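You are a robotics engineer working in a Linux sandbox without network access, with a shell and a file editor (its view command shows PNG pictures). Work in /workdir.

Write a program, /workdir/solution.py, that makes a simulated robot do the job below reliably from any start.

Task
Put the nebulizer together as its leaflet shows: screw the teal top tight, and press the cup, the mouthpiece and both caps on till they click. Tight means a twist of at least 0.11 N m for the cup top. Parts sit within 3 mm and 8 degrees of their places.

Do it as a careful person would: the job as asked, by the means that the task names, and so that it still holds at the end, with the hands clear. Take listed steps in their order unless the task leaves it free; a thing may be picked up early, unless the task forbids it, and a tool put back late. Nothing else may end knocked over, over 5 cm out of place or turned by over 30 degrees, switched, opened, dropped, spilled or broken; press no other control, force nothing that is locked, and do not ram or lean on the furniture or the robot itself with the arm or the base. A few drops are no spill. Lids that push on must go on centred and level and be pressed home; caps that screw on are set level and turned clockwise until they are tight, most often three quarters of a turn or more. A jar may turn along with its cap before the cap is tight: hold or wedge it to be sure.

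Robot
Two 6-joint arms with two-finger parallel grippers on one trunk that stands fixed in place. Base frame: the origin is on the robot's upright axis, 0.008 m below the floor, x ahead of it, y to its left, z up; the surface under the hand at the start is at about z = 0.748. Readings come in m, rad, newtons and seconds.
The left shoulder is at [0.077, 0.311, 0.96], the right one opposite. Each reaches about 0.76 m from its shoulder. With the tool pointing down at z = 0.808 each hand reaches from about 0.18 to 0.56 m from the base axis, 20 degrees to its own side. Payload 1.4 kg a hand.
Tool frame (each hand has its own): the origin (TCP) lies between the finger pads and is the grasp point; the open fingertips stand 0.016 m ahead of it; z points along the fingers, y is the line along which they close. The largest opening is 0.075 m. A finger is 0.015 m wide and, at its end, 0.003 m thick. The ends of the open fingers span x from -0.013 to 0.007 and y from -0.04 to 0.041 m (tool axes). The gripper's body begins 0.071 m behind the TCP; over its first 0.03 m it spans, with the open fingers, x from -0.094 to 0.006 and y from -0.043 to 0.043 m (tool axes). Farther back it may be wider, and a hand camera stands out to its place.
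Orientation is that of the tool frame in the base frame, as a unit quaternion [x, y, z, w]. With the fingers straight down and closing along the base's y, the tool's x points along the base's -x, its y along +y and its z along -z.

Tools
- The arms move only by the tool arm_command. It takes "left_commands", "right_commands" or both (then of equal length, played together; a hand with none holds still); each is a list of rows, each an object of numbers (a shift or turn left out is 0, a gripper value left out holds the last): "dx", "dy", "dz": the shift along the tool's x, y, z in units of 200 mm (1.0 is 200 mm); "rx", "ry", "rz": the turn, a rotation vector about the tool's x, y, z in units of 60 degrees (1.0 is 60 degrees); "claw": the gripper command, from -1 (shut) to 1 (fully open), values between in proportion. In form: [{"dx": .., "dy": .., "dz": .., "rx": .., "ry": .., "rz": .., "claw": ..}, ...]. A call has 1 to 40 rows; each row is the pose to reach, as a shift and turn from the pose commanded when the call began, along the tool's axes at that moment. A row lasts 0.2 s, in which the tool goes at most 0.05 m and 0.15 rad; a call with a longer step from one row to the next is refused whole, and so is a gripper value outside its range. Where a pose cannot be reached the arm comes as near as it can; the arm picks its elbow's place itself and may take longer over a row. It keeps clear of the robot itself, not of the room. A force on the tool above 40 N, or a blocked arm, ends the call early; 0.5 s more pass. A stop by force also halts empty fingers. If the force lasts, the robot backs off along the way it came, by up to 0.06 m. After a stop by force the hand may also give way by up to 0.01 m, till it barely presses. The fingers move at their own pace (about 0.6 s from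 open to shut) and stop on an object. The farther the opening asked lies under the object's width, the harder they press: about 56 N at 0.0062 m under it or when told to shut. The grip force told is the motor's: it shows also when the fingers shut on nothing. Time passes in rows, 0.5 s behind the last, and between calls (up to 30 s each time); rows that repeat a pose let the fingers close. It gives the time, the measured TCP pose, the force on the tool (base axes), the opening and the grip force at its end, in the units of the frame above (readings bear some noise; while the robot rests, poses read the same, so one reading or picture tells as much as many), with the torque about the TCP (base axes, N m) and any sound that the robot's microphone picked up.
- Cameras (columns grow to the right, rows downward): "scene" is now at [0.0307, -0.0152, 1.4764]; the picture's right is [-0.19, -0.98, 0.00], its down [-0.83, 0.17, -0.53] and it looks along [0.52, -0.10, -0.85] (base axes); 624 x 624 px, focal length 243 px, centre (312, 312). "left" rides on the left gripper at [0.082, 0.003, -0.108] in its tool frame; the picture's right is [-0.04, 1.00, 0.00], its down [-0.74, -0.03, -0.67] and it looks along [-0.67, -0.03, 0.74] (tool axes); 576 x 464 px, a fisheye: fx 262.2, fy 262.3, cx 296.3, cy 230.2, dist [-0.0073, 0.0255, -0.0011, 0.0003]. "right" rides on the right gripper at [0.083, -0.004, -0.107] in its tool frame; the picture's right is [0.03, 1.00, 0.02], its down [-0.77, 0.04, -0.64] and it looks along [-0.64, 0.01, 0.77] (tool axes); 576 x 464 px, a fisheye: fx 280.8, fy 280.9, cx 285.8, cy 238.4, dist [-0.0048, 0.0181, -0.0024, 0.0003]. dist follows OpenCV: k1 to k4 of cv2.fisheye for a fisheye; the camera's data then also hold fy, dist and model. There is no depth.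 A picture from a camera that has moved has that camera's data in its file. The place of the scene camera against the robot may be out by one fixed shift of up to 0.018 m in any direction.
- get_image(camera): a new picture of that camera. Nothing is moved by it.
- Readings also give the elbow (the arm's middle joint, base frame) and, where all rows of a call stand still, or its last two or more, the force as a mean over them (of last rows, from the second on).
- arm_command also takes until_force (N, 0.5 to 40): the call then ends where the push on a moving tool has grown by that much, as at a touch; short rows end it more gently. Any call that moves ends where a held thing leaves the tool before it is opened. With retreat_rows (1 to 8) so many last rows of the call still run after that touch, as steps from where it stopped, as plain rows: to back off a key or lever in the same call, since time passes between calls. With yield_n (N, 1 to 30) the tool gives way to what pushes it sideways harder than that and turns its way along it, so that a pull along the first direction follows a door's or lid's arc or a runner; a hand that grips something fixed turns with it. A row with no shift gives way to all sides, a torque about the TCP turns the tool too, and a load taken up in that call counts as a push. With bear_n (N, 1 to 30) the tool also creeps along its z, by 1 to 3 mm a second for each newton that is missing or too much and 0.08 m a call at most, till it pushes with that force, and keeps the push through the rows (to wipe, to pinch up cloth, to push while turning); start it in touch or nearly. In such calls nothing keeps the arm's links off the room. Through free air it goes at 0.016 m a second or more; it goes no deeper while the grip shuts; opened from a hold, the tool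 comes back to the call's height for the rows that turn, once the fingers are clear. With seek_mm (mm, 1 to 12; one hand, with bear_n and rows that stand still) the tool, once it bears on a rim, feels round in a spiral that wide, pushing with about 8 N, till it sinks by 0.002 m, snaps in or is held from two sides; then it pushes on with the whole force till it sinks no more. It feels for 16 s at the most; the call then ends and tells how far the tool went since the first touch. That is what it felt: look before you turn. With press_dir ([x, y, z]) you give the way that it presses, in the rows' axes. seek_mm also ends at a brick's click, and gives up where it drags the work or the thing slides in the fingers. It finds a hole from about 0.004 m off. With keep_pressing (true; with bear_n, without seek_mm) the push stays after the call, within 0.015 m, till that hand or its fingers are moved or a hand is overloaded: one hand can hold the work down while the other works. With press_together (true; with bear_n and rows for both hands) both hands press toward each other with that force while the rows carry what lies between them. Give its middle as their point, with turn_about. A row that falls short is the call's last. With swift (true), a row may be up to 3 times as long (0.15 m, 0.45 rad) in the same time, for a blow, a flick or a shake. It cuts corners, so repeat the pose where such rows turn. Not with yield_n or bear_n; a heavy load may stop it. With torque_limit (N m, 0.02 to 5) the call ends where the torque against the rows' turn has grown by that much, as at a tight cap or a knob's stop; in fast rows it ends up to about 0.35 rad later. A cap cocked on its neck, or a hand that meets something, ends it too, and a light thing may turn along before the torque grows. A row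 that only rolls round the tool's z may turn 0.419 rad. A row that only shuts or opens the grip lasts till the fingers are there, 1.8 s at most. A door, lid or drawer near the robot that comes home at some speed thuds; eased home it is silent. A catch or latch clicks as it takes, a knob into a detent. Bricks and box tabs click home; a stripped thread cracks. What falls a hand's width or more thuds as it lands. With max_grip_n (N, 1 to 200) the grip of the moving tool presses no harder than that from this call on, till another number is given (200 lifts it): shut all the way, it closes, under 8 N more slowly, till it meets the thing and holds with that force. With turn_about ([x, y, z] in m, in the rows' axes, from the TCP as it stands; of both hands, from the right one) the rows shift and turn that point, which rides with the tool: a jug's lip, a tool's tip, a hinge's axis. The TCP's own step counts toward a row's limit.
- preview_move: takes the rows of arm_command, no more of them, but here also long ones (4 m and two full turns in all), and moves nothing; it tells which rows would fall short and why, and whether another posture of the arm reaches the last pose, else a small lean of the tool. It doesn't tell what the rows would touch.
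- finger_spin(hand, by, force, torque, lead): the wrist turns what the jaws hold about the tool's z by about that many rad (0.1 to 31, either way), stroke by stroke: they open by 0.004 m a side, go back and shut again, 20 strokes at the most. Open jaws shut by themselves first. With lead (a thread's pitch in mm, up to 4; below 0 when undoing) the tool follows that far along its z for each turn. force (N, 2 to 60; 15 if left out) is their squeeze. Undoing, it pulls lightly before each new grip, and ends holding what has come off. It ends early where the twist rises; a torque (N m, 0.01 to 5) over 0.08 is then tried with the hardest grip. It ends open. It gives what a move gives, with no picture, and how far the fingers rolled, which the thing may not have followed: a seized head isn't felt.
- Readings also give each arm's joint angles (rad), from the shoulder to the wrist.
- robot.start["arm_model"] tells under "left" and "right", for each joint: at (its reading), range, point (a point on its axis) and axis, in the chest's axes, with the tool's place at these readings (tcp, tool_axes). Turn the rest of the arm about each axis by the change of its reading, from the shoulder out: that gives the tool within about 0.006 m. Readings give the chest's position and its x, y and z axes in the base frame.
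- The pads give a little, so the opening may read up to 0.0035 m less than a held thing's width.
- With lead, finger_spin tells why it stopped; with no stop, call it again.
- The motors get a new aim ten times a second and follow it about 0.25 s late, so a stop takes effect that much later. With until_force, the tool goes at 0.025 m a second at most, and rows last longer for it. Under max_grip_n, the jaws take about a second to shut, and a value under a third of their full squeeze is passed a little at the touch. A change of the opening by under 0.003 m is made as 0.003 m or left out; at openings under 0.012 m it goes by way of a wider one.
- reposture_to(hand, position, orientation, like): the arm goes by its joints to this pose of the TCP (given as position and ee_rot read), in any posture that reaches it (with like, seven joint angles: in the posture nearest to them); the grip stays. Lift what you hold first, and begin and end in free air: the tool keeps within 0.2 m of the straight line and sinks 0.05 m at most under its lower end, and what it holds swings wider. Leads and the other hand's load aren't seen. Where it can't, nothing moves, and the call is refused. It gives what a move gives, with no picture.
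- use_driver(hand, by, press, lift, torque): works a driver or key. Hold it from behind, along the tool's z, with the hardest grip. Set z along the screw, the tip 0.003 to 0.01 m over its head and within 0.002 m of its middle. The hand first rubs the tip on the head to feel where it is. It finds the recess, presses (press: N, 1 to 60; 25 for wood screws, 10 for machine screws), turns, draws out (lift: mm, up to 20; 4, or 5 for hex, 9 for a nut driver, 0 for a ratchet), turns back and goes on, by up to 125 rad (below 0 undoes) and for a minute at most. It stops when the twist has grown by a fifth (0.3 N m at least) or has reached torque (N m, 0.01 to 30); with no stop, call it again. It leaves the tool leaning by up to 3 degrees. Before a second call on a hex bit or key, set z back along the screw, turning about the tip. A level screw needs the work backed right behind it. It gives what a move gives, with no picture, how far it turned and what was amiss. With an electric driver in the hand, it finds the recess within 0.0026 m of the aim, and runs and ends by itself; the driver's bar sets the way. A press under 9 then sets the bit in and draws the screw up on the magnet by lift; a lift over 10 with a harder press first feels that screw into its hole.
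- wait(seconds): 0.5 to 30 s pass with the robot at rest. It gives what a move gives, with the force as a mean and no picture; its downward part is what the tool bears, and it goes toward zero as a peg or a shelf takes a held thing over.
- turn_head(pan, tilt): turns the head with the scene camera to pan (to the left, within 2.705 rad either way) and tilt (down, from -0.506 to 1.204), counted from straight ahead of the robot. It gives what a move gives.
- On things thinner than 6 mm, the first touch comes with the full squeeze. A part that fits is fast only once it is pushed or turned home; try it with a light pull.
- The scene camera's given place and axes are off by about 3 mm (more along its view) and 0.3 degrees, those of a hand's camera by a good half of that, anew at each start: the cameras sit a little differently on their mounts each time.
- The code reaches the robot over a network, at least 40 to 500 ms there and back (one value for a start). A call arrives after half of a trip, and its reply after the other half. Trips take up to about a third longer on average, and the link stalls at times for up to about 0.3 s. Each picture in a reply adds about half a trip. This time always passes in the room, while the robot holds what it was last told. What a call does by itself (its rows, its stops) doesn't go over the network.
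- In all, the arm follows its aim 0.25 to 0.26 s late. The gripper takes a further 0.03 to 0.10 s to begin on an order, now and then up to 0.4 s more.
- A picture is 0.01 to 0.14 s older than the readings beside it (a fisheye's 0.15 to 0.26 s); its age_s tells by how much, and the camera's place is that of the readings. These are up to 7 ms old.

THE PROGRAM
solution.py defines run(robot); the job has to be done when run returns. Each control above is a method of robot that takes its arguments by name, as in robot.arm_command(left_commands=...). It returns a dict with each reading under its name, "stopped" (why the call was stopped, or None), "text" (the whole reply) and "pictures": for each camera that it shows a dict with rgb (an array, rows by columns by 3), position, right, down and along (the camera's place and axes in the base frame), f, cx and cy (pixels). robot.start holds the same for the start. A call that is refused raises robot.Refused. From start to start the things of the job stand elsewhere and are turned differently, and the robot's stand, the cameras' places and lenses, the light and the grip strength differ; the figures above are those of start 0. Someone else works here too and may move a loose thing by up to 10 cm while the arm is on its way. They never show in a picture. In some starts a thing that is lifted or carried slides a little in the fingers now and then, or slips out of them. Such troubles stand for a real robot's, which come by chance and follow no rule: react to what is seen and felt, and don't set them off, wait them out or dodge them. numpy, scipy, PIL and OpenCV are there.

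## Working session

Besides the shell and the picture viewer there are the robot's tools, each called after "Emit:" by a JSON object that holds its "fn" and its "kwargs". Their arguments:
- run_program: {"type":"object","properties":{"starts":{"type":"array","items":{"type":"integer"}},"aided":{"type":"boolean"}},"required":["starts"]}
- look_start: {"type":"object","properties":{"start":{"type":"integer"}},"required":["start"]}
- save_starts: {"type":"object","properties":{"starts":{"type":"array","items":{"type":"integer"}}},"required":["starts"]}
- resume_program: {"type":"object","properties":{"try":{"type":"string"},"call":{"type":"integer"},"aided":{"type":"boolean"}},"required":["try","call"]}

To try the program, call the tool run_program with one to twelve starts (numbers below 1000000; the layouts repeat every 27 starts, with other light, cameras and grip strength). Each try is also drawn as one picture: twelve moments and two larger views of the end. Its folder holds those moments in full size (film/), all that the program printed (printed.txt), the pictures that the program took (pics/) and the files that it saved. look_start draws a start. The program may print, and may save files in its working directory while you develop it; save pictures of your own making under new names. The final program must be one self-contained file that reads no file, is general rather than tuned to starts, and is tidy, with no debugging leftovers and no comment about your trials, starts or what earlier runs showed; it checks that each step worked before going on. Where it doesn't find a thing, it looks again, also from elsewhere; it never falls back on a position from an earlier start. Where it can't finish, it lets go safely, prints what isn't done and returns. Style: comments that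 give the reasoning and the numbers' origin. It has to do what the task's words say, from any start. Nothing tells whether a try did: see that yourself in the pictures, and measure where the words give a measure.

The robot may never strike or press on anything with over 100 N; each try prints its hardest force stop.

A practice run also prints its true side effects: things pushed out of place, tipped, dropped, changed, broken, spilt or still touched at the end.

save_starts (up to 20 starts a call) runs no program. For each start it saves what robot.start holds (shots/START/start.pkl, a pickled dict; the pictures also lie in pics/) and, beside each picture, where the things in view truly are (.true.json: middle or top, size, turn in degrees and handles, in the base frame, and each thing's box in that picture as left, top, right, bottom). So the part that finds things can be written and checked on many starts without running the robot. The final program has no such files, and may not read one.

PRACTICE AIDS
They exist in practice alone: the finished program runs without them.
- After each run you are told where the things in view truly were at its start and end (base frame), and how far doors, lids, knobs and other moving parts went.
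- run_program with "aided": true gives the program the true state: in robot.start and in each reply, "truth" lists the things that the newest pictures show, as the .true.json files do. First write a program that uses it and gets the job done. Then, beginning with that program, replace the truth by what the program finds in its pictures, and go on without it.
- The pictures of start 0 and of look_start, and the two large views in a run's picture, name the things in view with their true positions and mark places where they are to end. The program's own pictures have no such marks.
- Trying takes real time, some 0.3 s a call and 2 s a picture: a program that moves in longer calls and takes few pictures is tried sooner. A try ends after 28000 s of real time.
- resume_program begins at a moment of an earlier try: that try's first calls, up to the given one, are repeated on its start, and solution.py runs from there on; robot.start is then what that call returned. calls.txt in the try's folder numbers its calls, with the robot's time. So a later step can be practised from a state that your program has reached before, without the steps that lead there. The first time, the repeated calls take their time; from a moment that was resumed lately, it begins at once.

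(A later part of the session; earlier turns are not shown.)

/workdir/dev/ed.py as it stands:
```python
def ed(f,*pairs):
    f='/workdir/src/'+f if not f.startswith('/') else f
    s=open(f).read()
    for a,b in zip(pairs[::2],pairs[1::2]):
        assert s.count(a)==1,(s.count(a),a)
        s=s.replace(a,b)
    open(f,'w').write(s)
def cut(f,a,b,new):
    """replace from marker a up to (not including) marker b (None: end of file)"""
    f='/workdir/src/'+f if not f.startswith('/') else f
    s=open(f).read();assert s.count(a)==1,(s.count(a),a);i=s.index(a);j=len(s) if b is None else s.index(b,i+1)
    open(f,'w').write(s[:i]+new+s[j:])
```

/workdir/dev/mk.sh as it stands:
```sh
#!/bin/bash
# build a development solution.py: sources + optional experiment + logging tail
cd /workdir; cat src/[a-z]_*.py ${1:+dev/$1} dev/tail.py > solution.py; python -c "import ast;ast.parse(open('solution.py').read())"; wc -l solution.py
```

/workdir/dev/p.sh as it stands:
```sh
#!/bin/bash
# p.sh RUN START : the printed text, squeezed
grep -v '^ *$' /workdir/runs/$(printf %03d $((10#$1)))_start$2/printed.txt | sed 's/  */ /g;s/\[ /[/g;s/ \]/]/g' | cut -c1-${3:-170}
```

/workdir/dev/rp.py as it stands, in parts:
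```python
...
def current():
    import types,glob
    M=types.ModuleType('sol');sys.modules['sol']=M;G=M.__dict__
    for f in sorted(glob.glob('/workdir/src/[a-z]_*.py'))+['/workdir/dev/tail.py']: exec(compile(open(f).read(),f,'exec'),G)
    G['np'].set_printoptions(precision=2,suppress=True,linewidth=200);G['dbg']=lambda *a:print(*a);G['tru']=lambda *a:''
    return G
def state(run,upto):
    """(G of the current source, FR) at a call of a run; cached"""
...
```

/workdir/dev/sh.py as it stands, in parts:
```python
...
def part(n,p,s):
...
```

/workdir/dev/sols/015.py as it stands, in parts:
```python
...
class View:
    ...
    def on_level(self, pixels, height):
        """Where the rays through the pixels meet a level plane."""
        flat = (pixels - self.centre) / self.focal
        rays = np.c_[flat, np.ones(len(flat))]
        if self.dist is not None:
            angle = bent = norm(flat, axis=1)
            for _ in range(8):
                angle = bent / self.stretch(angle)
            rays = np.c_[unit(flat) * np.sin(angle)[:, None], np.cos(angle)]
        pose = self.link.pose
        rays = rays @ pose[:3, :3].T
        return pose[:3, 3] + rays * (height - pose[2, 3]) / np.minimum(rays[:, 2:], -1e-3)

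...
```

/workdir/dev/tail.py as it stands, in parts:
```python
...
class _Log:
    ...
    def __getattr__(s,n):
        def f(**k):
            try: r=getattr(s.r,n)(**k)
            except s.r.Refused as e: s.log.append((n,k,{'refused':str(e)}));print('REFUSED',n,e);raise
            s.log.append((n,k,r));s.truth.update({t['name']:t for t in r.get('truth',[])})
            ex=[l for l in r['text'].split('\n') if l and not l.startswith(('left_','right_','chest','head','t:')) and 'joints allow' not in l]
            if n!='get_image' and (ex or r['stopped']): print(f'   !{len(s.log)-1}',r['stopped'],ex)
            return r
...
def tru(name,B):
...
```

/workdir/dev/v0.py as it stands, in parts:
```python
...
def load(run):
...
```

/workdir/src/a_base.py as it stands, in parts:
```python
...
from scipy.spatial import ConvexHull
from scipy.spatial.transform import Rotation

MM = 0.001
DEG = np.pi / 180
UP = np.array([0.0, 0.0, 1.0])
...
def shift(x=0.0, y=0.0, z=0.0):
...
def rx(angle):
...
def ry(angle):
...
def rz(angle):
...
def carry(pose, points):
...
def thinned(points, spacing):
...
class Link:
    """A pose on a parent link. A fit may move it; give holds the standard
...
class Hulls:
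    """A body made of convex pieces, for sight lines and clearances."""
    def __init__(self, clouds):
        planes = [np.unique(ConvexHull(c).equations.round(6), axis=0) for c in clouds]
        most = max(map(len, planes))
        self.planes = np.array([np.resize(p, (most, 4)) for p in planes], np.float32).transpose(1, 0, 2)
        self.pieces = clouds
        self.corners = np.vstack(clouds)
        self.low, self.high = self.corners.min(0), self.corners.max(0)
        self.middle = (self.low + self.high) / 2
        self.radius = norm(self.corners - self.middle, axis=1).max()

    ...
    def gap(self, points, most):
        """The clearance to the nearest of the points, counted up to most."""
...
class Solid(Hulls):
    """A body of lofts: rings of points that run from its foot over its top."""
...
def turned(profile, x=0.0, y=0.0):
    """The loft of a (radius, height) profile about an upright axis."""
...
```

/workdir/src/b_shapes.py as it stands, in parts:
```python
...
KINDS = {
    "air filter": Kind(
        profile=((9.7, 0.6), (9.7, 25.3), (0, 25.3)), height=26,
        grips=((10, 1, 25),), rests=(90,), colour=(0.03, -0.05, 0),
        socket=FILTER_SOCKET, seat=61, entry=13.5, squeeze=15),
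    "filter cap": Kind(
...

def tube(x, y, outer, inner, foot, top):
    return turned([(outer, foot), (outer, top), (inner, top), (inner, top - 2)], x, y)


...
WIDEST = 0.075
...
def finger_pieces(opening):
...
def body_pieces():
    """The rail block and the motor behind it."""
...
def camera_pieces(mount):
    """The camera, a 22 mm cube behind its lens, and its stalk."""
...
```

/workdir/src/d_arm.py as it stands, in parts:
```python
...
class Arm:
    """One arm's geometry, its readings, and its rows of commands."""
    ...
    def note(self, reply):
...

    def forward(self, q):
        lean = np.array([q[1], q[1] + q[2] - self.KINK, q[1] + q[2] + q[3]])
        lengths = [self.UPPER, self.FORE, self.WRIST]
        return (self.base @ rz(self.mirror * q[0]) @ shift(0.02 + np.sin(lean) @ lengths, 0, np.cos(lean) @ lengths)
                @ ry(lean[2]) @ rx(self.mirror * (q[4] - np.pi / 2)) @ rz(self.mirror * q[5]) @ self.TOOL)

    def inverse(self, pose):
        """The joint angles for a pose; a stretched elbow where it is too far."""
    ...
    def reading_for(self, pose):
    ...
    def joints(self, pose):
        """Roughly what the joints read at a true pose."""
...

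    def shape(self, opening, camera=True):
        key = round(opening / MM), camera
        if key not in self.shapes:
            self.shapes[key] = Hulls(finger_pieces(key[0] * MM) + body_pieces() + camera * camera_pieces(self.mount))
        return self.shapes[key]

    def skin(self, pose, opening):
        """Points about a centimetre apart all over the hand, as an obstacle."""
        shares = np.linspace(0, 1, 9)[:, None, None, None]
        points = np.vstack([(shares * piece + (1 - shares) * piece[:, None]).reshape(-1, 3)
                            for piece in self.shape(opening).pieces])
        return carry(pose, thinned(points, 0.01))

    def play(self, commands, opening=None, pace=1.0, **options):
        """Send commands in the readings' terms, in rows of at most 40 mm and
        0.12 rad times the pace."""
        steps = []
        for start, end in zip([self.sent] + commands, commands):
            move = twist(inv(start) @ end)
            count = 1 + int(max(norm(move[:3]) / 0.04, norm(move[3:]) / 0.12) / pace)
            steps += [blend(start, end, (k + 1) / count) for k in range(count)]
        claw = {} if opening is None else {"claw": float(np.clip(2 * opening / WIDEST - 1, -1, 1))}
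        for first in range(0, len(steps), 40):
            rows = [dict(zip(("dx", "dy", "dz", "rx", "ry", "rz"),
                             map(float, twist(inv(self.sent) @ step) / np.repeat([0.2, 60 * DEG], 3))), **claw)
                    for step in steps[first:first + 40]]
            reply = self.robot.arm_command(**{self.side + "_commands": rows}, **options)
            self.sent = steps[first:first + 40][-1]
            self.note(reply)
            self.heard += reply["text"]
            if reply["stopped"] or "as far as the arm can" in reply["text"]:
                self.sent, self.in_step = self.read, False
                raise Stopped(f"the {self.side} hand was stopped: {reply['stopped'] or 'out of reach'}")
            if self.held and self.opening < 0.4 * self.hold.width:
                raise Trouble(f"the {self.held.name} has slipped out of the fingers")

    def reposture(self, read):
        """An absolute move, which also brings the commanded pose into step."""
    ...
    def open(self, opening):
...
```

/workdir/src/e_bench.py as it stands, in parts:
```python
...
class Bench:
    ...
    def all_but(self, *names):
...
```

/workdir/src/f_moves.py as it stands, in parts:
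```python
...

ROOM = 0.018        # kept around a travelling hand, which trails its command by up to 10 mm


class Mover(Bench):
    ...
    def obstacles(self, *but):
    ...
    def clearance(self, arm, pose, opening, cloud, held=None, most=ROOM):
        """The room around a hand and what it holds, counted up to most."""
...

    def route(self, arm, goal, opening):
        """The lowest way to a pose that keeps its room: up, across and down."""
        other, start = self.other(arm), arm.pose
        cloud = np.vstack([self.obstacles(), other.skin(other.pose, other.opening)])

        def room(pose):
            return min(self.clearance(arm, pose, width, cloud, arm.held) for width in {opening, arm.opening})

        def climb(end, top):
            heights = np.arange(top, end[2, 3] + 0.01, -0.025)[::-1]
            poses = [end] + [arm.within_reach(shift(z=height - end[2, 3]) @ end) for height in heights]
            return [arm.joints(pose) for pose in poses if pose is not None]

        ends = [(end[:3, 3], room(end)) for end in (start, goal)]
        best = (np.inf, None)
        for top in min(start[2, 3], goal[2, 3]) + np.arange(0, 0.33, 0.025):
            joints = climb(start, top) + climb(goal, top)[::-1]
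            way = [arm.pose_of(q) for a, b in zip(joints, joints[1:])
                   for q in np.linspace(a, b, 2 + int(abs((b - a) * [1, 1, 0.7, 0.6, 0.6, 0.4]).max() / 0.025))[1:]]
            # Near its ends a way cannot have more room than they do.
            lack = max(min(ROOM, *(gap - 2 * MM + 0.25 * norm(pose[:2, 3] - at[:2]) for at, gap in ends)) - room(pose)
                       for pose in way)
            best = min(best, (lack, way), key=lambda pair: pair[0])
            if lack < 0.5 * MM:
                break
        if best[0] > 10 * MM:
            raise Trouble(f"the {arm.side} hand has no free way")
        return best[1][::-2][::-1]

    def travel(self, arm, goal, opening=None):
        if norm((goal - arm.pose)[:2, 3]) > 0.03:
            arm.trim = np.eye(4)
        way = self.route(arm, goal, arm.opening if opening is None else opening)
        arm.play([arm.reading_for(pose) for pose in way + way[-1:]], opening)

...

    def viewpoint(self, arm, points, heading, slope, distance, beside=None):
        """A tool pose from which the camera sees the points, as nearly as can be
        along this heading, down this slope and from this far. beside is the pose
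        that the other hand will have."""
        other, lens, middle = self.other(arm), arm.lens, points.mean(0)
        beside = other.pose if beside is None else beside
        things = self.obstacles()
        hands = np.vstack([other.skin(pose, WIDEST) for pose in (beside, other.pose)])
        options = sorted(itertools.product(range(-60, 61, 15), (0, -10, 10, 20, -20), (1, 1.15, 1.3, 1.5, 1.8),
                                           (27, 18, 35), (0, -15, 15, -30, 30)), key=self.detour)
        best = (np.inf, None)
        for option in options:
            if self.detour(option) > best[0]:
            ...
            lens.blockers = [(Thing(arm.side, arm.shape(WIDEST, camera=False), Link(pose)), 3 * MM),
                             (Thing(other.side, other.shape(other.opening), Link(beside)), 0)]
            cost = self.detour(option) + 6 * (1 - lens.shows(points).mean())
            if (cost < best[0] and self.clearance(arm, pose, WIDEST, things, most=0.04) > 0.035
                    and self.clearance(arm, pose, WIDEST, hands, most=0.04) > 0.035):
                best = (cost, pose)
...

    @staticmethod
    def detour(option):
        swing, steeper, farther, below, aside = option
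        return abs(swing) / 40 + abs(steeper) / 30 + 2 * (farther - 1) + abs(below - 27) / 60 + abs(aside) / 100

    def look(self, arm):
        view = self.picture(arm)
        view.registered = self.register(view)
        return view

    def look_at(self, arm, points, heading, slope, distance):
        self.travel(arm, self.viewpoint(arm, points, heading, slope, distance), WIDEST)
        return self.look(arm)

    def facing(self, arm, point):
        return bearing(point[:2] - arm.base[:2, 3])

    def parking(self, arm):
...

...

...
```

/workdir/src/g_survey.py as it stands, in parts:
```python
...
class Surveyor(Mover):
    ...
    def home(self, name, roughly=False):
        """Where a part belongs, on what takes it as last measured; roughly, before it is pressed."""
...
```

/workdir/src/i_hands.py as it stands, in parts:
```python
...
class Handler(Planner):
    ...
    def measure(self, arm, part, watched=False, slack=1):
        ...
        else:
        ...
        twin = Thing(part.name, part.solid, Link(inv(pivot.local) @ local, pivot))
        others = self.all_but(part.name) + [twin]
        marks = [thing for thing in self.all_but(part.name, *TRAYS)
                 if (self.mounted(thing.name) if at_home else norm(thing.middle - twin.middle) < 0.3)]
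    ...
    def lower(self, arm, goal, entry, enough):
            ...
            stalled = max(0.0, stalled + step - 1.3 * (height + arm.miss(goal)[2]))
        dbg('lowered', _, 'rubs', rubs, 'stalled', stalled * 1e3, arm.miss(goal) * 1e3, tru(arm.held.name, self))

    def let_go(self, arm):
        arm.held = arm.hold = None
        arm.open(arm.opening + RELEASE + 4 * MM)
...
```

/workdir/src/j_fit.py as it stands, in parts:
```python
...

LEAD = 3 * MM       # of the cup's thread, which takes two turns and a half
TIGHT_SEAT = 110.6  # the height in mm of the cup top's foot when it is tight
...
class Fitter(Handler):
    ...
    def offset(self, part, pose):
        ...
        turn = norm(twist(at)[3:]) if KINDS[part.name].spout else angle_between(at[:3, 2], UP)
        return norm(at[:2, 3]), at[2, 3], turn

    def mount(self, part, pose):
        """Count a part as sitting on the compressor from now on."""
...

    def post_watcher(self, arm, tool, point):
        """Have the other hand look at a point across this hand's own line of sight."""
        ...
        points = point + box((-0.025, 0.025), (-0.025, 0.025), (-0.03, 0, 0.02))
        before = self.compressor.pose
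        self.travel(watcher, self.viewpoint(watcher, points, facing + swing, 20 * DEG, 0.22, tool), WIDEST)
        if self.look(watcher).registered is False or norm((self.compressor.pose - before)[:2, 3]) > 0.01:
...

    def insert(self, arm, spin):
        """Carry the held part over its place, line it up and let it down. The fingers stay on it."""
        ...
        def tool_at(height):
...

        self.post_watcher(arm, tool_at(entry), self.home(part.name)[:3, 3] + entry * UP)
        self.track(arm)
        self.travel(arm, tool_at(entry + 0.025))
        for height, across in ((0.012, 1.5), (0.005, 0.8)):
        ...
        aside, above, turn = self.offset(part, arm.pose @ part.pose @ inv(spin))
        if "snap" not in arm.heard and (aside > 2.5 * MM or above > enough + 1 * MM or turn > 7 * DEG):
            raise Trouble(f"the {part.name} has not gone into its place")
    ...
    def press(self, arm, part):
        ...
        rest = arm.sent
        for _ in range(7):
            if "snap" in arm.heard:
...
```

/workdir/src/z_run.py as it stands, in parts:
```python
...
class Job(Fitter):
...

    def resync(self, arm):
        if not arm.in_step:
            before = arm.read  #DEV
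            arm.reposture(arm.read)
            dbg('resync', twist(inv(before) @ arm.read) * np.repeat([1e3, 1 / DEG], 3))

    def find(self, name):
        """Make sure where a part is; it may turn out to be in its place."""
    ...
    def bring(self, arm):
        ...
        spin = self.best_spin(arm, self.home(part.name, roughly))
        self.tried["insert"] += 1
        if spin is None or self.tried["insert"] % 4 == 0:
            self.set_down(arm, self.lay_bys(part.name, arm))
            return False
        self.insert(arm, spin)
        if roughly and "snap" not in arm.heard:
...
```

```bash
cd /workdir/dev; cat > t10.py <<'E'
from rp import *
import glob
G=current();globals().update({k:v for k,v in G.items() if not k.startswith('__')})
class R: pass
def spine(a,q):
    lean=np.array([q[1],q[1]+q[2]-a.KINK,q[1]+q[2]+q[3]]);L=np.array([a.UPPER,a.FORE,a.WRIST])
    P=np.c_[.02+np.cumsum(np.sin(lean)*L),np.zeros(3),np.cumsum(np.cos(lean)*L)]
    P=carry(a.base@rz(a.mirror*q[0]),P);T=a.forward(q)
    return np.vstack([P,carry(T,np.array([[-.044,0,-.07],[0,0,0]]))]),carry(T,a.mount[:3,3])
def segs(P,c): return [np.linspace(a,b,15) for a,b in zip(P,P[1:])]+[c[None]]
nm='fore wrist motor fing cam'.split()
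for run in ['017_start34','017_start15','017_start27','017_start44']:
    log=pickle.load(open(f'/workdir/runs/{run}/log.pkl','rb'));r=R();r.start=log[0][2];A=[Arm(r,'left'),Arm(r,'right')];out=[]
    for i,(n,k,rep) in enumerate(log):
        if n!='arm_command' or 'refused' in rep: continue
        for a in A:a.note(rep)
        S=[segs(*spine(a,a.inverse(a.read))) for a in A]
        D=np.array([[norm(x[:,None]-y,axis=2).min() for y in S[1]] for x in S[0]])
        if 'other arm' in rep['text']: print(i);print((D*1e3).round(),A[0].shape(A[0].opening).gap(carry(inv(A[0].read),A[1].skin(A[1].read,A[1].opening)),1))
        out.append((round(D.min()*1e3),i,nm[D.argmin()//5],nm[D.argmin()%5]))
    print(run,sorted(out)[:60:10])
E
python t10.py; grep -n "other arm" ../runs/*/printed.txt | cut -c1-120 | head
```

```text
456
[[207. 207. 240. 313. 337.]
 [159. 159. 181. 248. 291.]
 [158. 158. 170. 208. 287.]
 [183. 171. 167. 170. 275.]
 [165. 128. 128. 153. 190.]] 0.040574654936790466
459
[[208. 208. 241. 314. 338.]
 [160. 160. 182. 249. 292.]
 [160. 160. 171. 208. 288.]
 [183. 171. 166. 170. 275.]
 [166. 130. 130. 155. 192.]] 0.03953360766172409
462
[[208. 208. 240. 313. 337.]
 [160. 160. 181. 248. 291.]
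 [160. 160. 169. 205. 286.]
 [182. 169. 163. 166. 271.]
 [169. 134. 133. 157. 193.]] 0.037319786846637726
017_start34 [(105, 121, 'cam', 'fing'), (106, 117, 'cam', 'fing'), (108, 111, 'cam', 'fing'), (113, 175, 'fing', 'fing'), (116, 180, 'fing', 'fing'), (119, 266, 'fing', 'fing')]
017_start15 [(111, 227, 'fing', 'fing'), (114, 70, 'fing', 'fing'), (114, 211, 'fing', 'fing'), (115, 216, 'fing', 'fing'), (118, 551, 'fing', 'fing'), (121, 90, 'fing', 'fing')]
017_start27 [(107, 187, 'fing', 'fing'), (114, 172, 'fing', 'fing'), (115, 176, 'fing', 'fing'), (117, 186, 'fing', 'fing'), (120, 344, 'fing', 'fing'), (128, 238, 'fing', 'fing')]
017_start44 [(109, 229, 'fing', 'fing'), (112, 203, 'fing', 'fing'), (112, 227, 'fing', 'fing'), (125, 167, 'fing', 'fing'), (125, 415, 'fing', 'fing'), (126, 174, 'fing', 'fing')]
../runs/017_start34/printed.txt:172:   !456 None ['left hand out of reach, approached as far as the arm can: row 25 (row
../runs/017_start34/printed.txt:178:   !459 None ['left hand out of reach, approached as far as the arm can: row 1 (row 
../runs/017_start34/printed.txt:184:   !462 None ['left hand out of reach, approached as far as the arm can: row 2 (row 
```

```bash
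cd /workdir/dev; cat >> t10.py <<'E'
best=np.full((5,5),9.);g=[]
for run in sorted(glob.glob('/workdir/runs/01[2-7]*')):
    log=pickle.load(open(f'{run}/log.pkl','rb'));r=R();r.start=log[0][2];A=[Arm(r,'left'),Arm(r,'right')]
    for i,(n,k,rep) in enumerate(log[:455] if '017_start34' in run else log):
        if n!='arm_command' or 'refused' in rep: continue
        for a in A:a.note(rep)
        S=[segs(*spine(a,a.inverse(a.read))) for a in A]
        D=np.array([[norm(x[:,None]-y,axis=2).min() for y in S[1]] for x in S[0]]);best=np.minimum(best,np.minimum(D,D.T))
        if D.min()<.15 and i%3==0: g.append(round(1e3*A[0].shape(A[0].opening).gap(carry(inv(A[0].read),A[1].skin(A[1].read,A[1].opening)),1)))
print((best*1e3).round(),sorted(g)[:40])
E
python t10.py | tail -6
```

```text
017_start44 [(109, 229, 'fing', 'fing'), (112, 203, 'fing', 'fing'), (112, 227, 'fing', 'fing'), (125, 167, 'fing', 'fing'), (125, 415, 'fing', 'fing'), (126, 174, 'fing', 'fing')]
[[206. 171. 145. 145. 208.]
 [171. 179. 134. 112. 193.]
 [145. 134. 122.  99. 134.]
 [145. 112.  99.  84. 105.]
 [208. 193. 134. 105. 114.]] [22, 22, 23, 23, 24, 24, 25, 26, 26, 27, 27, 27, 27, 27, 28, 28, 28, 28, 29, 29, 29, 29, 29, 29, 29, 30, 30, 31, 31, 31, 31, 31, 31, 31, 31, 31, 31, 31, 32, 32]
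```

```bash
cd /workdir/runs/017_start34; ls film; python -c "
import cv2,glob
f=sorted(glob.glob('film/*'));print(f[-3:])
im=cv2.imread([x for x in f if 'scene' in x or 1][11]);cv2.imwrite('/tmp/a.png',cv2.resize(im[220:440,170:470],None,fx=3,fy=3,interpolation=cv2.INTER_CUBIC))"
```

```text
00_0s.png
01_25s.png
02_70s.png
03_125s.png
04_160s.png
05_200s.png
06_233s.png
07_298s.png
08_371s.png
09_475s.png
10_598s.png
11_726s.png
['film/09_475s.png', 'film/10_598s.png', 'film/11_726s.png']
```

View /tmp/a.png

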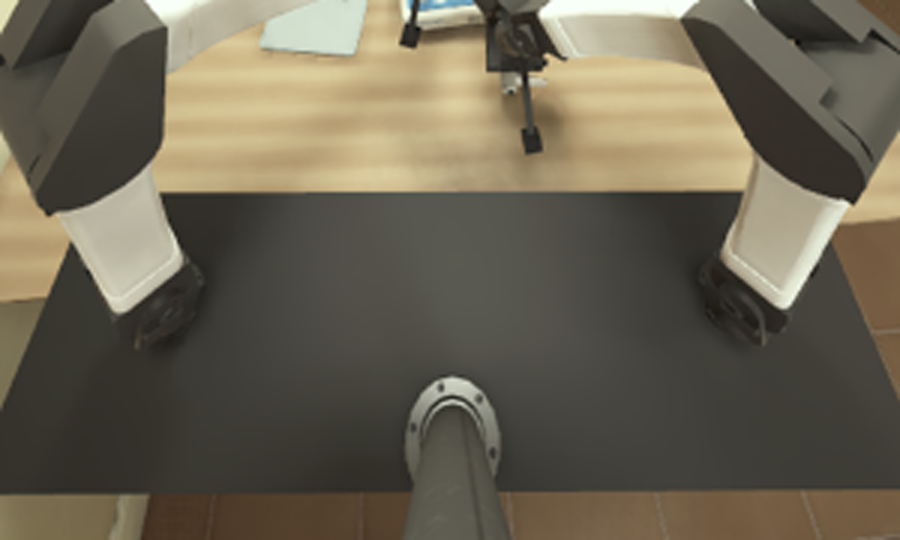

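```bash
cd /workdir; dev/p.sh 17 15 200 | sed -n '/^\[39\] ==/,/^\[117\]/p;/^\[229\] ==/,/^\[322\]/p;/^\[429\]/,/^\[454\]/p' | grep -v "None \['stops so far"; ls runs/017_start15/d0*.jpg | wc -l
```

```text
[39] == air filter ('left', 21, 27, 5.7)
[42] ms [0.3 0.68] [-0.6 0.8 1.4] [-0. 0.1 0. -0.5 -0.3 -0.] E -139.8 -49.4 2.9 t1 y69 T -140.3 -48.6 3.5 t0 y-124
[48] ms [0.14 0.66] [0.2 0.2 0.3] [0.2 0.3 -0. -0.1 -0.6 -0.] E -140.0 -49.0 2.9 t0 y69 T -140.3 -48.6 3.5 t0 y-124
[49] grip 14.3 20.6 11.8
[51] ms [0.15 0.7] [0.4 -0.7 0.3] [1.7 0.1 -0.1 0.1 3.3 0.] E -141.6 -54.8 40.1 t5 y69 T -142.9 -54.9 40.4 t1 y-124
[52] ms [0.18 0.71] [0. -0.1 -0.] [2.1 0. -1.2 0. 0.7 0.] E -140.6 -53.5 38.8 t5 y69 T -142.9 -54.9 40.4 t1 y-124
[55] ms [0.18 0.71] [-0.1 -0.1 0.1] [0.2 0. -0.1 0. -0.1 0.] E -140.5 -53.3 38.7 t5 y69 T -142.9 -54.9 40.4 t1 y-124
[56] ms [0.2 0.71] [0. 0. -0.] [0.2 0. -0.1 0.1 -0. 0.] E -140.5 -53.1 38.6 t5 y69 T -142.9 -54.9 40.4 t1 y-124
[59] ms [0.1 0.4 0.72] [0.3 0.9 0.4] [0.6 -1. -0.2] [-1.7 0.1 0.9 0.2 1.3 0.] E -4.2 0.2 102.5 t1 y60 T -4.7 -0.8 101.6 t4 y-133
[64] ms [0.12 0.34 0.72] [-0.4 0. 0.2] [0. -0. 0.] [-0.5 -0. 0.3 -0.1 -0.3 0.] E 0.6 0.6 87.2 t0 y60 T 0.8 0.1 86.0 t5 y-134
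[74] ms [0.08 0.16 0.72] [0.2 -0.5 0.2] [0. 0.1 -0.] [0.2 0.1 -0.1 0.1 0.1 0.] E 1.1 0.2 78.1 t0 y60 T 1.4 -1.2 77.3 t5 y-134
[76] ms [0.05 0.15 0.72] [0.1 0. 0.2] [0. -0.1 -0.] [-3.2 0.1 -3. 0.4 1.8 0.] E -1.5 -2.1 74.9 t2 y60 T 1.4 -1.2 77.3 t5 y-134
air filter: the air filter is not to be made out in the fingers
[76] TROUBLE insert
[83] ms [0.15 0.71] [-1.1 0.1 0.9] [2.4 0.1 3.3 0. -0.9 0.] E -0.8 -1.6 110.8 t2 y60 T -0.2 -2.6 110.3 t4 y-134
[84] ms [0.12 0.73] [-0. 0. 0.] [2.4 0.3 -2.6 0.7 -8. 0.] E 1.8 1.6 108.3 t6 y60 T -0.2 -2.6 110.3 t4 y-134
[87] ms [0.17 0.35 0.67] [0.2 -1.5 -0.3] [0.1 1.6 0.5] [-2.7 0.4 2.2 0.9 0.8 0.] E -1.3 -3.3 105.0 t1 y60 T -0.4 -5.7 104.5 t2 y-134
[92] ms [0.15 0.29 0.66] [-0.3 -0.7 -0.2] [-0. 0.1 0.2] [0.4 0.2 0.9 0.5 4. 0.] E -0.0 -1.4 86.6 t4 y60 T 1.6 -3.3 86.0 t2 y-134
[100] ms [0.08 0.36 0.65] [0.4 0.2 0.5] [0. -0.1 0.] [-0.5 -0.2 -0.4 -0.2 -3.3 0.] E -0.5 -0.1 77.4 t2 y60 T 0.1 -1.7 77.3 t4 y-133
[111] lowered 11 rubs 0 stalled 9.73 [-0.49 0.17 -2.25] T 1.0 -2.1 62.7 t4 y-133
[113] ms [0.07 0.09 0.66] [-0.4 0.2 -0.1] [0.1 -0. -0.2] [0.9 0. 0.3 -0. 4.1 0.] E -0.1 0.3 63.7 t1 y60 T 1.0 -2.1 62.7 t4 y-133
[117] ms [0.4 0.34 0.66] [-0. -0.2 0.1] [0.2 -0.1 -0.3] [0.3 -0.2 -2.8 0.4 -0.1 0.] E 0.3 -0.2 61.0 t0 y60 T 0.5 -0.8 60.8 t0 y-133
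[229] == medicine cup ('right', 42, 31, 3.8)
[232] ms [0.46 0.66] [-0.2 1.1 0.2] [-0.2 -0. 0.4 0.1 -0.2 -0.1] E 114.9 -120.0 5.4 t0 y73 T 112.9 -120.5 5.0 t0 y-71
[240] ms [0.41 0.61] [0.3 -1.9 0.2] [-0.9 -1.1 0. 0.1 0.2 -0.3] E 115.5 -121.1 5.5 t0 y72 T 112.9 -120.5 5.0 t0 y-71
[243] grip 40.0 41.2 54.5
[245] ms [0.3 0.63] [1. -0.3 0.1] [-1.7 -0.2 1.5 0.2 -2.5 0.] E 115.0 -129.1 41.8 t1 y73 T 112.5 -126.6 40.0 t2 y-71
[248] ms [0.3 0.64] [-0. -0.2 0.3] [-0.3 -0.1 0. 0.1 -0. 0.] E 115.1 -128.6 41.7 t1 y73 T 112.5 -126.6 40.0 t2 y-71
[251] ms [0.29 0.38 0.73] [-0.5 -0.3 0.4] [0.7 0.8 -0.2] [3.2 0.2 -1.8 -0.4 0.1 0.] E 1.2 3.0 106.4 t0 y75 T 1.2 2.2 105.0 t2 y-69
[256] ms [0.3 0.3 0.73] [0.1 -0.5 -0.] [-0.1 -0.1 0.3] [0.8 0.1 -0.1 0.2 -0. 0.] E 1.1 0.3 91.5 t1 y75 T 0.1 -0.5 91.4 t2 y-69
[265] ms [0.33 0.33 0.73] [-0. 0.4 -0.] [0.1 -0. -0.2] [-0.5 -0.1 0.1 0. -0. 0.] E -0.5 0.2 84.5 t1 y75 T -1.2 -1.1 83.6 t3 y-69
[281] lowered 16 rubs 0 stalled 8.32 [-0.95 -0.45 -1.39] T -0.8 -0.2 66.2 t2 y-69
[283] ms [0.33 0.26 0.71] [-0.3 0.2 -0.5] [-0. -0.2 -0.] [-1.2 -0.1 -1.6 -0.4 5.1 0.] E -0.3 -0.4 65.3 t5 y75 T -0.8 -0.2 66.2 t2 y-69
medicine cup: the medicine cup has not gone into its place
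[283] TROUBLE bring
[290] ms [0.32 0.74] [0.8 0.8 1.2] [2.3 0.1 0.3 0.1 -0.2 0.] E 0.6 -5.3 84.6 t8 y75 T 0.6 -7.0 85.6 t4 y-69
[293] ms [0.28 0.37 0.73] [0. 0.1 -0.2] [-0.2 -0.5 0.9] [-1.1 0.2 1.3 0.4 -4.5 0.] E 0.2 -3.6 95.4 t3 y75 T 0.4 -4.9 94.3 t2 y-69
[299] ms [0.31 0.38 0.73] [-0.8 -0. -0.6] [-0. 0. 0.1] [0.2 -0. -0. -0.1 -0.2 0.] E 0.2 -0.1 94.6 t1 y75 T 0.6 -1.8 93.4 t0 y-70
[303] ms [0.36 0.33 0.73] [-0.1 -0. 0.3] [0.1 -0.1 -0.1] [-0.3 -0.2 -0. 0. 0.1 0.] E 0.5 -0.7 85.5 t1 y75 T 0.2 -2.7 83.6 t0 y-70
[312] lowered 9 rubs 0 stalled 1.65 [-0.42 -1.3 -0.94] T -0.3 -1.4 66.2 t0 y-69
[314] ms [0.33 0.33 0.74] [-0.5 -0.8 -0.3] [-0. -0.2 -0.] [-0.5 0. -1. -0. 2.6 0.] E -0.2 -0.3 65.5 t1 y75 T -0.3 -1.4 66.2 t0 y-69
[315] p 5 [2.96 1.06 8.37] [-1.5 0.1 9.]
[316] p 10 [1.56 1.36 6.37] [-1.8 -1.1 10.9]
 !317 None ['heard: snap']
[317] p 15 [-0.34 0.66 3.07] [-1.3 -1. 15.6]
[322] ms [0.35 0.34 0.71] [1.3 0.4 1.] [-0. 0.1 0.1] [-0.1 -0.3 0.5 -1.2 -0.1 0.] E -0.1 -0.3 65.5 t1 y75 T 0.1 -0.5 64.2 t0 y-69
[429] stroke 44.86 -68.71 False T [-0.22, 0.21, 0.04] F [-2.4 -2.4 0.5] w 20.5
[430] opened [-3.67 1.97 -3.93 -0.68 -0.43 -0.17]
[431] swung [-3.8 0.94 -3.23 0.7 -0.44 0.24]
[432] ms [0.41 0.76] [-0.2 -0.1 -0.1] [-0. -0. -0.1 -0. -0.1 0.] E 0.1 0.0 115.0 t2 y90 T -0.3 -1.4 113.9 t0 y179
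 !435 stopped in row 3 (right hand): the held thing left the tool; the commanded pose is now the measured one ['stopped in row 3 (right hand): the held thing left the tool; the commanded pose is now t
cup top: the right hand was stopped: stopped in row 3 (right hand): the held thing left the tool; the commanded pose is now the measured one
[435] TROUBLE grip
[438] resync [1.21 1.31 1.29 -0.1 0.21 0.11]
[443] ms [0.4 0.76] [-0.6 0.7 1.2] [-0.3 0.1 0.1 0.4 1.3 0.] E -0.2 0.1 115.2 t1 y90 T -0.3 -1.4 113.9 t0 y179
[451] ms [0.42 0.65] [0.6 0.4 -0.5] [-0.2 0. -0.3 0.1 0.4 0.] E -0.4 0.1 114.9 t1 y90 T -0.3 -1.4 113.9 t0 y179
[452] grip 48.0 49.44 54.1
[453] grip 48.7 49.44 13.5
[454] stroke 0.31 -49.58 False T [0.08, -0.1, 0.03] F [-0.1 0.6 -0.1] w 48.7
99
```

```bash
cd /workdir/runs/017_start15; python ../../dev/mont.py /tmp/a.png 5 0.8 - d00[1-9].jpg d01[0-4].jpg d02[3-4].jpg
```

```text
(no output)
```

View /tmp/a.png

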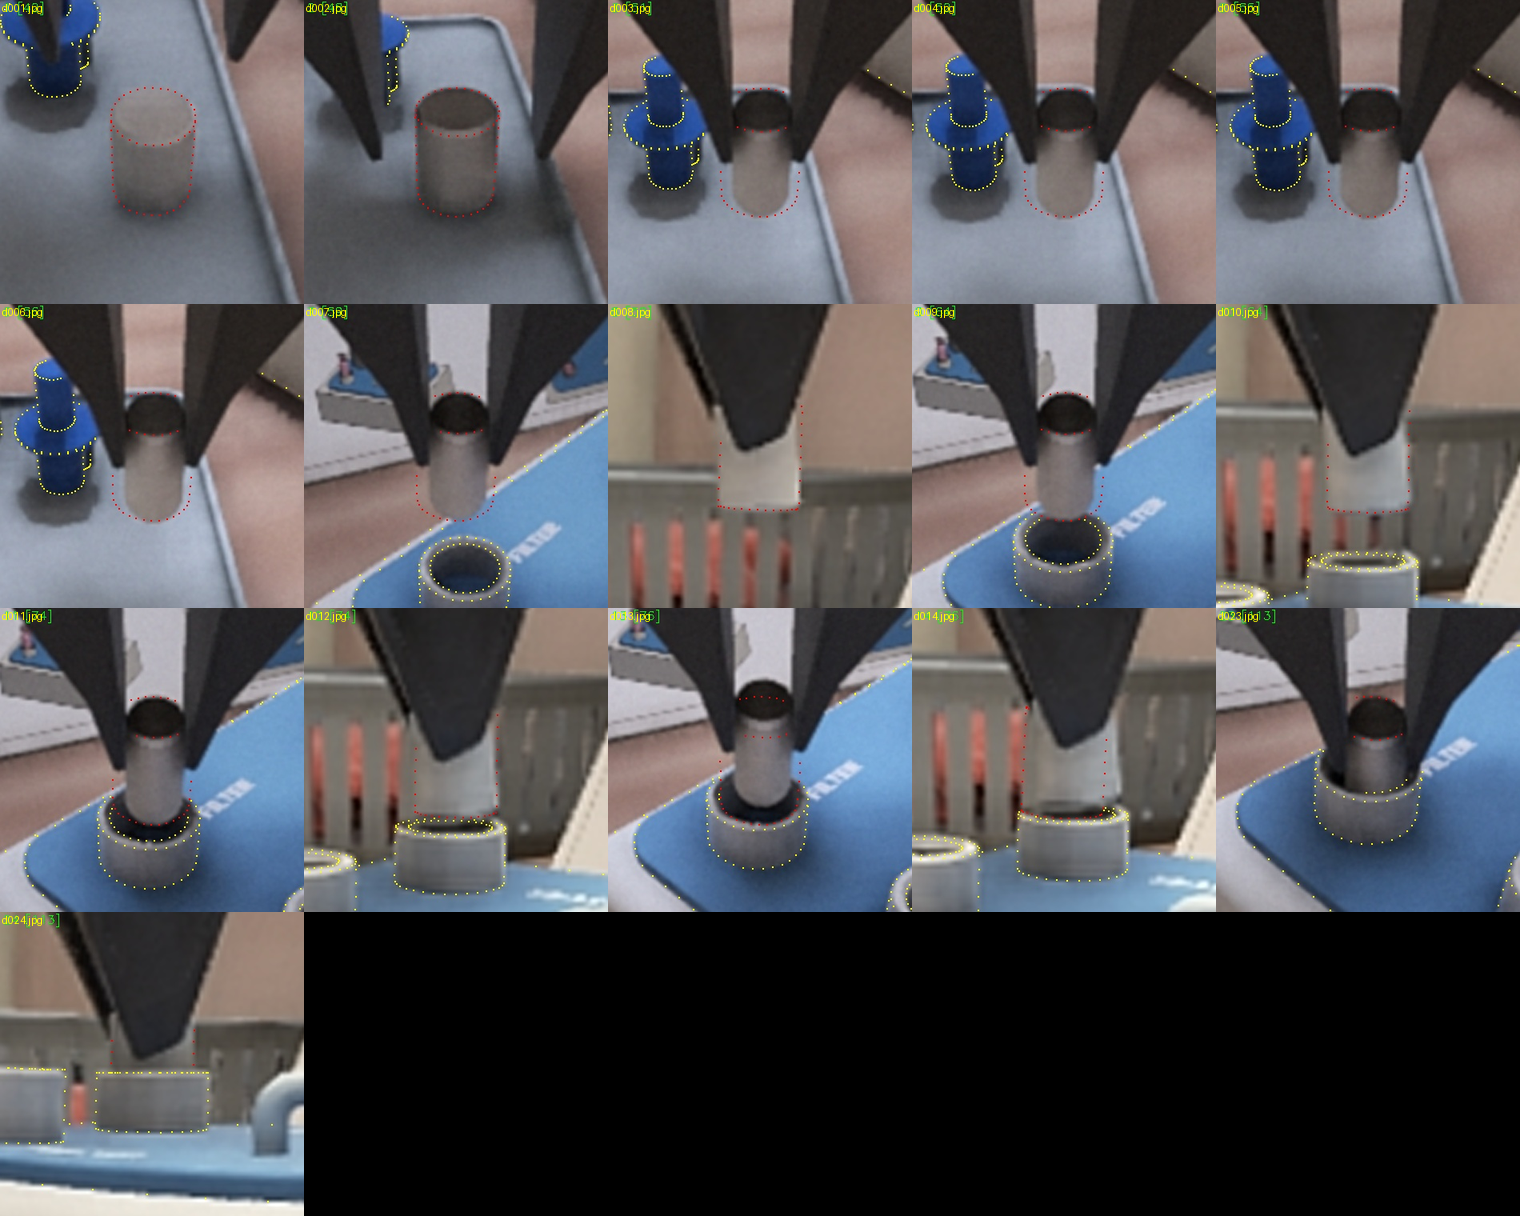

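```bash
cd /workdir/dev; cat > /tmp/e.py <<'E'
import sys;sys.path.insert(0,'/workdir/dev')
from ed import *
ed('a_base.py','from scipy.spatial.transform','from scipy.spatial.distance import cdist\nfrom scipy.spatial.transform')
ed('b_shapes.py','''def tube(x, y''','''def squashed_filter(scale, pinch, share):
    """Gripped, the foam is an oval all along: as narrow as the fingers, and a little bulged."""
    oval = pinch[:3, :3] @ np.diag([1.3 - 0.3 * share, share, 1])
    return Solid(turned(KINDS["air filter"].profile) @ oval.T * scale * MM)


def tube(x, y''')
ed('d_arm.py','''    def forward(self, q):
        lean = np.array([q[1], q[1] + q[2] - self.KINK, q[1] + q[2] + q[3]])
        lengths = [self.UPPER, self.FORE, self.WRIST]
        return (self.base @ rz(self.mirror * q[0]) @ shift(0.02 + np.sin(lean) @ lengths, 0, np.cos(lean) @ lengths)
                @ ry(lean[2]) @ rx(self.mirror * (q[4] - np.pi / 2)) @ rz(self.mirror * q[5]) @ self.TOOL)
''','''    def chain(self, q):
        """The poses of the elbow, of the wrist's two bends and of the tool."""
        elbow = self.base @ rz(self.mirror * q[0]) @ shift(0.02) @ ry(q[1]) @ shift(z=self.UPPER)
        wrist = elbow @ ry(q[2] - self.KINK) @ shift(z=self.FORE)
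        hand = wrist @ ry(q[3] + self.KINK) @ shift(z=self.WRIST)
        return elbow, wrist, hand, hand @ rx(self.mirror * (q[4] - np.pi / 2)) @ rz(self.mirror * q[5]) @ self.TOOL

    def forward(self, q):
        return self.chain(q)[3]
''')
cut('d_arm.py','    def shape(self','    def play(','''    def shape(self, opening, camera=True):
        """The hand, with a skin of points about a centimetre apart."""
        key = round(opening / MM), camera
        if key not in self.shapes:
            pieces = finger_pieces(key[0] * MM) + body_pieces() + camera * camera_pieces(self.mount)
            shares = np.linspace(0, 1, 9)[:, None, None, None]
            self.shapes[key] = Hulls(pieces)
            self.shapes[key].skin = thinned(np.vstack([(shares * piece + (1 - shares) * piece[:, None]).reshape(-1, 3)
                                                       for piece in pieces]), 0.01)
        return self.shapes[key]

    def sweep(self, poses, opening):
        """Points on the hand, and points along the forearm and the wrist, at these poses."""
        bends = np.array([self.chain(self.joints(pose)) for pose in poses])[..., :3, 3]
        limb = np.vstack([*np.linspace(bends[:, 0], bends[:, 1], 6), bends[:, 2]])
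        return np.vstack([carry(pose, self.shape(opening).skin) for pose in poses]), carry(self.stance, limb)

''')
ed('a_base.py','        self.pieces = clouds\n','')
ed('f_moves.py','''by up to 10 mm
''','''by up to 10 mm
LIMB = 0.08         # the robot refuses to bring its wrists' axes closer than twice this
''','''    def route(self, arm, goal, opening):
        """The lowest way to a pose that keeps its room: up, across and down."""
        other, start = self.other(arm), arm.pose
        cloud = np.vstack([self.obstacles(), other.skin(other.pose, other.opening)])

        def room(pose):
            return min(self.clearance(arm, pose, width, cloud, arm.held) for width in {opening, arm.opening})
''','''    @staticmethod
    def elbow_room(one, other):
        """The room that the forearms and wrists of two sweeps leave each other."""
        (hand, limb), (other_hand, other_limb) = one, other
        return min(cdist(limb, other_limb).min() - LIMB, cdist(limb, other_hand).min(), cdist(hand, other_limb).min()) - LIMB

    def route(self, arm, goal, opening, beside):
        """The lowest way to a pose that keeps its room, with the other hand at
        the pose beside: up, across and down."""
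        other, start = self.other(arm), arm.pose
        neighbour = other.sweep([beside], other.opening)
        cloud = np.vstack([self.obstacles(), neighbour[0]])

        def room(pose):
            return min(self.elbow_room(arm.sweep([pose], opening), neighbour),
                       *(self.clearance(arm, pose, width, cloud, arm.held) for width in {opening, arm.opening}))
''','''arm.opening if opening is None else opening)''','''opening or arm.opening, self.other(arm).pose)''',
'''distance, beside=None):
        """A tool pose from which the camera sees the points, as nearly as can be
        along this heading, down this slope and from this far. beside is the pose
        that the other hand will have."""
        other, lens, middle = self.other(arm), arm.lens, points.mean(0)
        beside = other.pose if beside is None else beside
        things = self.obstacles()
        hands = np.vstack([other.skin(pose, WIDEST) for pose in (beside, other.pose)])
''','''distance, way=()):
        """A tool pose from which the camera sees the points, as nearly as can be
        along this heading, down this slope and from this far, and that leaves
        the other hand its way."""
        other, lens, middle = self.other(arm), arm.lens, points.mean(0)
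        way = [other.pose, *way]
        neighbour = other.sweep(way, WIDEST)
        cloud = np.vstack([self.obstacles(), thinned(neighbour[0], 0.01)])
''','Link(beside)), 0)]','Link(way[-1])), 0)]',
'''things, most=0.04) > 0.035
                    and self.clearance(arm, pose, WIDEST, hands, most=0.04) > 0.035):''','''cloud, most=0.04) > 0.035
                    and self.elbow_room(arm.sweep([pose], WIDEST), neighbour) > 0.03):''')
ed('j_fit.py','''    def post_watcher(self, arm, tool, point):''','''    def post_watcher(self, arm, tool, point, distance):''',
'''        before = self.compressor.pose
        self.travel(watcher, self.viewpoint(watcher, points, facing + swing, 20 * DEG, 0.22, tool), WIDEST)''',
'''        way = self.route(arm, shift(z=HOVER) @ tool, arm.opening, self.parking(watcher)) + [tool]
        before = self.compressor.pose
        self.travel(watcher, self.viewpoint(watcher, points, facing + swing, 20 * DEG, distance, way), WIDEST)''',
'LEAD = 3 * MM ','HOVER = 0.025       # a part arrives this far over what takes it\nLEAD = 3 * MM ',
'def insert(self, arm, spin):','def insert(self, arm, spin, attempt):',
'''        self.post_watcher(arm, tool_at(entry), self.home(part.name)[:3, 3] + entry * UP)''',
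'''        # A new attempt is watched from a new place, in case the view was at fault.
        self.post_watcher(arm, tool_at(entry), self.home(part.name)[:3, 3] + entry * UP, 0.22 + 0.03 * attempt)''',
'tool_at(entry + 0.025)','tool_at(entry + HOVER)',
'return norm(at[:2, 3]), at[2, 3], turn','return norm(carry(at, UP * part.solid.middle[2])[:2]), at[2, 3], turn',
'aside > 2.5 * MM or above > enough + 1 * MM or turn > 7 * DEG','aside > 3 * MM or above > enough + 1 * MM or turn > 8 * DEG',
'for _ in range(7):','for _ in range(8):')
ed('z_run.py','''        self.tried["insert"] += 1
        if spin is None or self.tried["insert"] % 4 == 0:''','''        attempt = self.tried["insert"] % 4
        self.tried["insert"] += 1
        if spin is None or attempt == 3:''','self.insert(arm, spin)','self.insert(arm, spin, attempt)')
ed('i_hands.py','''        others = self.all_but(part.name) + [twin]
''','''        if part is arm.held and part.name == "air filter":
            twin.solid = squashed_filter(self.scale, arm.hold.pinch, arm.opening / arm.hold.width + 0.03)
        others = self.all_but(part.name) + [twin]
''','''tru(arm.held.name, self))
''','''tru(arm.held.name, self))
        # Ease off, or the hand would jump when the fingers open.
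        arm.play([shift(z=stalled) @ arm.sent])
''')
ed('/workdir/dev/tail.py',"'head','t:'))","'head','t:','stops so far'))")
E
python /tmp/e.py; grep -n "skin(" ../src/*.py; ./mk.sh; cat > s.sh <<'E'
#!/bin/bash
# s.sh RUN : one short report a start
for d in /workdir/runs/$(printf %03d $((10#$1)))_start*; do s=${d##*start}; echo "=== $s $(/workdir/dev/p.sh $1 $s | grep -c 'heard: snap') snaps; $(/workdir/dev/p.sh $1 $s | grep END)"
/workdir/dev/p.sh $1 $s ${2:-130} | grep -E 'Traceback|Stopped|Not done|detour|Error|File|REFUSED|^[a-z ]*:|!|TROUBLE' | grep -vE "heard: snap'\]$|torque grew" | sed 's/; the commanded.*//' | awk '/TROUBLE/{print "   ^",$1,$3;next}{print}' | sed -z 's/\n   ^/ </g'
/workdir/dev/p.sh $1 $s | grep -E 'stroke' | awk '{t+=$4; if($5=="True")s=s" "$4"/"$9} END{print "  turned",t,"stops",s,"w",$NF}' | tr -d ']' | tr '\n' ' '
/workdir/dev/p.sh $1 $s | grep -E 'inspect' | tail -8 | awk '{if($(NF-7)>0.4&&(m==""||$(NF-6)<m))m=$(NF-6); z=z" "$(NF-2); if(substr($(NF-1),2)+0>2)z=z $(NF-1); if($3=="mouthpiece")z=z $NF} END{print "| z"z,"ev",m}'; done
E
chmod +x s.sh; ./s.sh 17
```

```text
2044 solution.py
=== 15 4 snaps; END calls 612 pics 177 cpu 105
air filter: the air filter is not to be made out in the fingers < [76] insert
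medicine cup: the medicine cup has not gone into its place < [283] bring
 !435 stopped in row 3 (right hand): the held thing left the tool
cup top: the right hand was stopped: stopped in row 3 (right hand): the held thing left the tool < [435] grip
  turned -634.04 stops  -77.11/-0.11 -8.69/-0.11 w 48.4 | z 60.8 60.7 60.4 64.2 86.7 111.0 138.1y-2 179.4 ev 0.32
=== 27 4 snaps; END calls 506 pics 148 cpu 98
  turned -635.85 stops  -130.16/-0.09 -2.9/-0.12 w 44.0 | z 60.0 60.2 60.8 64.1 86.0 110.3 138.0y0 179.4 ev 0.25
=== 34 2 snaps; END calls 466 pics 135 cpu 110
mouthpiece: the right hand has no free way < [392] travel
mouthpiece: the right hand has no free way < [398] travel
mouthpiece: the right hand has no free way < [404] travel
 !432 stopped in row 1 (right hand): the force on the tool passed its limit at 40 N (the readings are from after the stop); the co
mouthpiece: the right hand was stopped: stopped in row 1 (right hand): the force on the tool passed its limit at 40 N (the reading < [432] open
 !433 None ['stops so far: 1, the hardest at 40 N']
 !434 None ['stops so far: 1, the hardest at 40 N']
 !435 None ['stops so far: 1, the hardest at 40 N']
 !437 None ['stops so far: 1, the hardest at 40 N']
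 !439 None ['stops so far: 1, the hardest at 40 N']
 !441 None ['stops so far: 1, the hardest at 40 N']
 !443 None ['stops so far: 1, the hardest at 40 N']
 !445 None ['stops so far: 1, the hardest at 40 N']
 !446 None ['stops so far: 1, the hardest at 40 N']
 !447 None ['stops so far: 1, the hardest at 40 N']
 !448 None ['stops so far: 1, the hardest at 40 N']
 !449 None ['stops so far: 1, the hardest at 40 N']
 !451 None ['stops so far: 1, the hardest at 40 N']
 !452 None ['stops so far: 1, the hardest at 40 N']
 !453 None ['stops so far: 1, the hardest at 40 N']
 !454 None ['stops so far: 1, the hardest at 40 N']
 !456 None ['left hand out of reach, approached as far as the arm can: row 25 (row 25: the arm would meet the other arm; short by 
mouthpiece: the left hand was stopped: out of reach < [456] travel
 !457 None ['stops so far: 1, the hardest at 40 N']
 !458 None ['stops so far: 1, the hardest at 40 N']
 !459 None ['left hand out of reach, approached as far as the arm can: row 1 (row 1: the arm would meet the other arm; short by 0.
mouthpiece: the left hand was stopped: out of reach < [459] travel
 !460 None ['stops so far: 1, the hardest at 40 N']
 !461 None ['stops so far: 1, the hardest at 40 N']
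 !462 None ['left hand out of reach, approached as far as the arm can: row 2 (row 2: the arm would meet the other arm; short by 0.
mouthpiece: the left hand was stopped: out of reach < [462] travel
REFUSED reposture_to it found no way there; nothing moved
mouthpiece: it found no way there; nothing moved < [463] call
REFUSED reposture_to it found no way there; nothing moved
mouthpiece: it found no way there; nothing moved < [464] call
Stopped: the mouthpiece could not be fitted
REFUSED reposture_to it found no way there; nothing moved
Stopped: it found no way there; nothing moved
Not done: mouthpiece, valve cap
  turned -663.35 stops  -37.17/-0.05 -6.43/-0.15 w 46.0 | z ev 
=== 44 4 snaps; END calls 474 pics 149 cpu 92
  turned -859.49 stops  -8.03/-0.1 -2.66/-0.13 w 21.2 | z 60.6 60.4 60.7 65.2 87.0 111.3 138.1y1 180.3 ev 0.35
```

```bash
cd /workdir/dev; cat > /tmp/e.py <<'E'
import sys;sys.path.insert(0,'/workdir/dev')
from ed import *
cut('z_run.py','    def resync','    def find(','''    def resync(self, arm):
        """After a stop, the commanded pose is known only roughly. That will have to do if this is refused."""
        if not arm.in_step:
            with suppress(self.robot.Refused):
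                arm.reposture(arm.read)

''')
E
python /tmp/e.py; cat > t9.py <<'E'
from rp import *
import time
G,FR=state('017_start34',391)
globals().update({k:v for k,v in G.items() if not k.startswith('__')})
J=FR['step']['self'];arm=J.arms[1];part=arm.held;o=J.arms[0]
for a in J.arms: a.shapes={}
print(abs(arm.forward(arm.inverse(arm.read))-arm.read).max())
tool=shift(z=0.014)@J.home(part.name)@inv(part.pose)
o.read=o.reading_for(J.parking(o))
def tr(a,g,op=None):
    t=time.time();w=J.route(a,g,op or a.opening,J.other(a).pose);print(len(w),time.time()-t,g[:3,3],a.joints(g));a.read=a.reading_for(g)
J.travel=tr
class V: registered=True
J.look=lambda a:V
t=time.time();J.post_watcher(arm,tool,J.home(part.name)[:3,3],.22);print(time.time()-t)
tr(arm,shift(z=.025)@tool)
E
python t9.py; ./mk.sh
```

```text
1.1102230246251565e-16
29 0.06145358085632324 [0.42 0.03 0.95] [0.96 0.44 1.65 0.59 2.64 1.13]
0.6119391918182373
27 0.3375229835510254 [ 0.51 -0.05  0.93] [0.15 0.97 1.11 1.   0.45 1.67]
2044 solution.py
```

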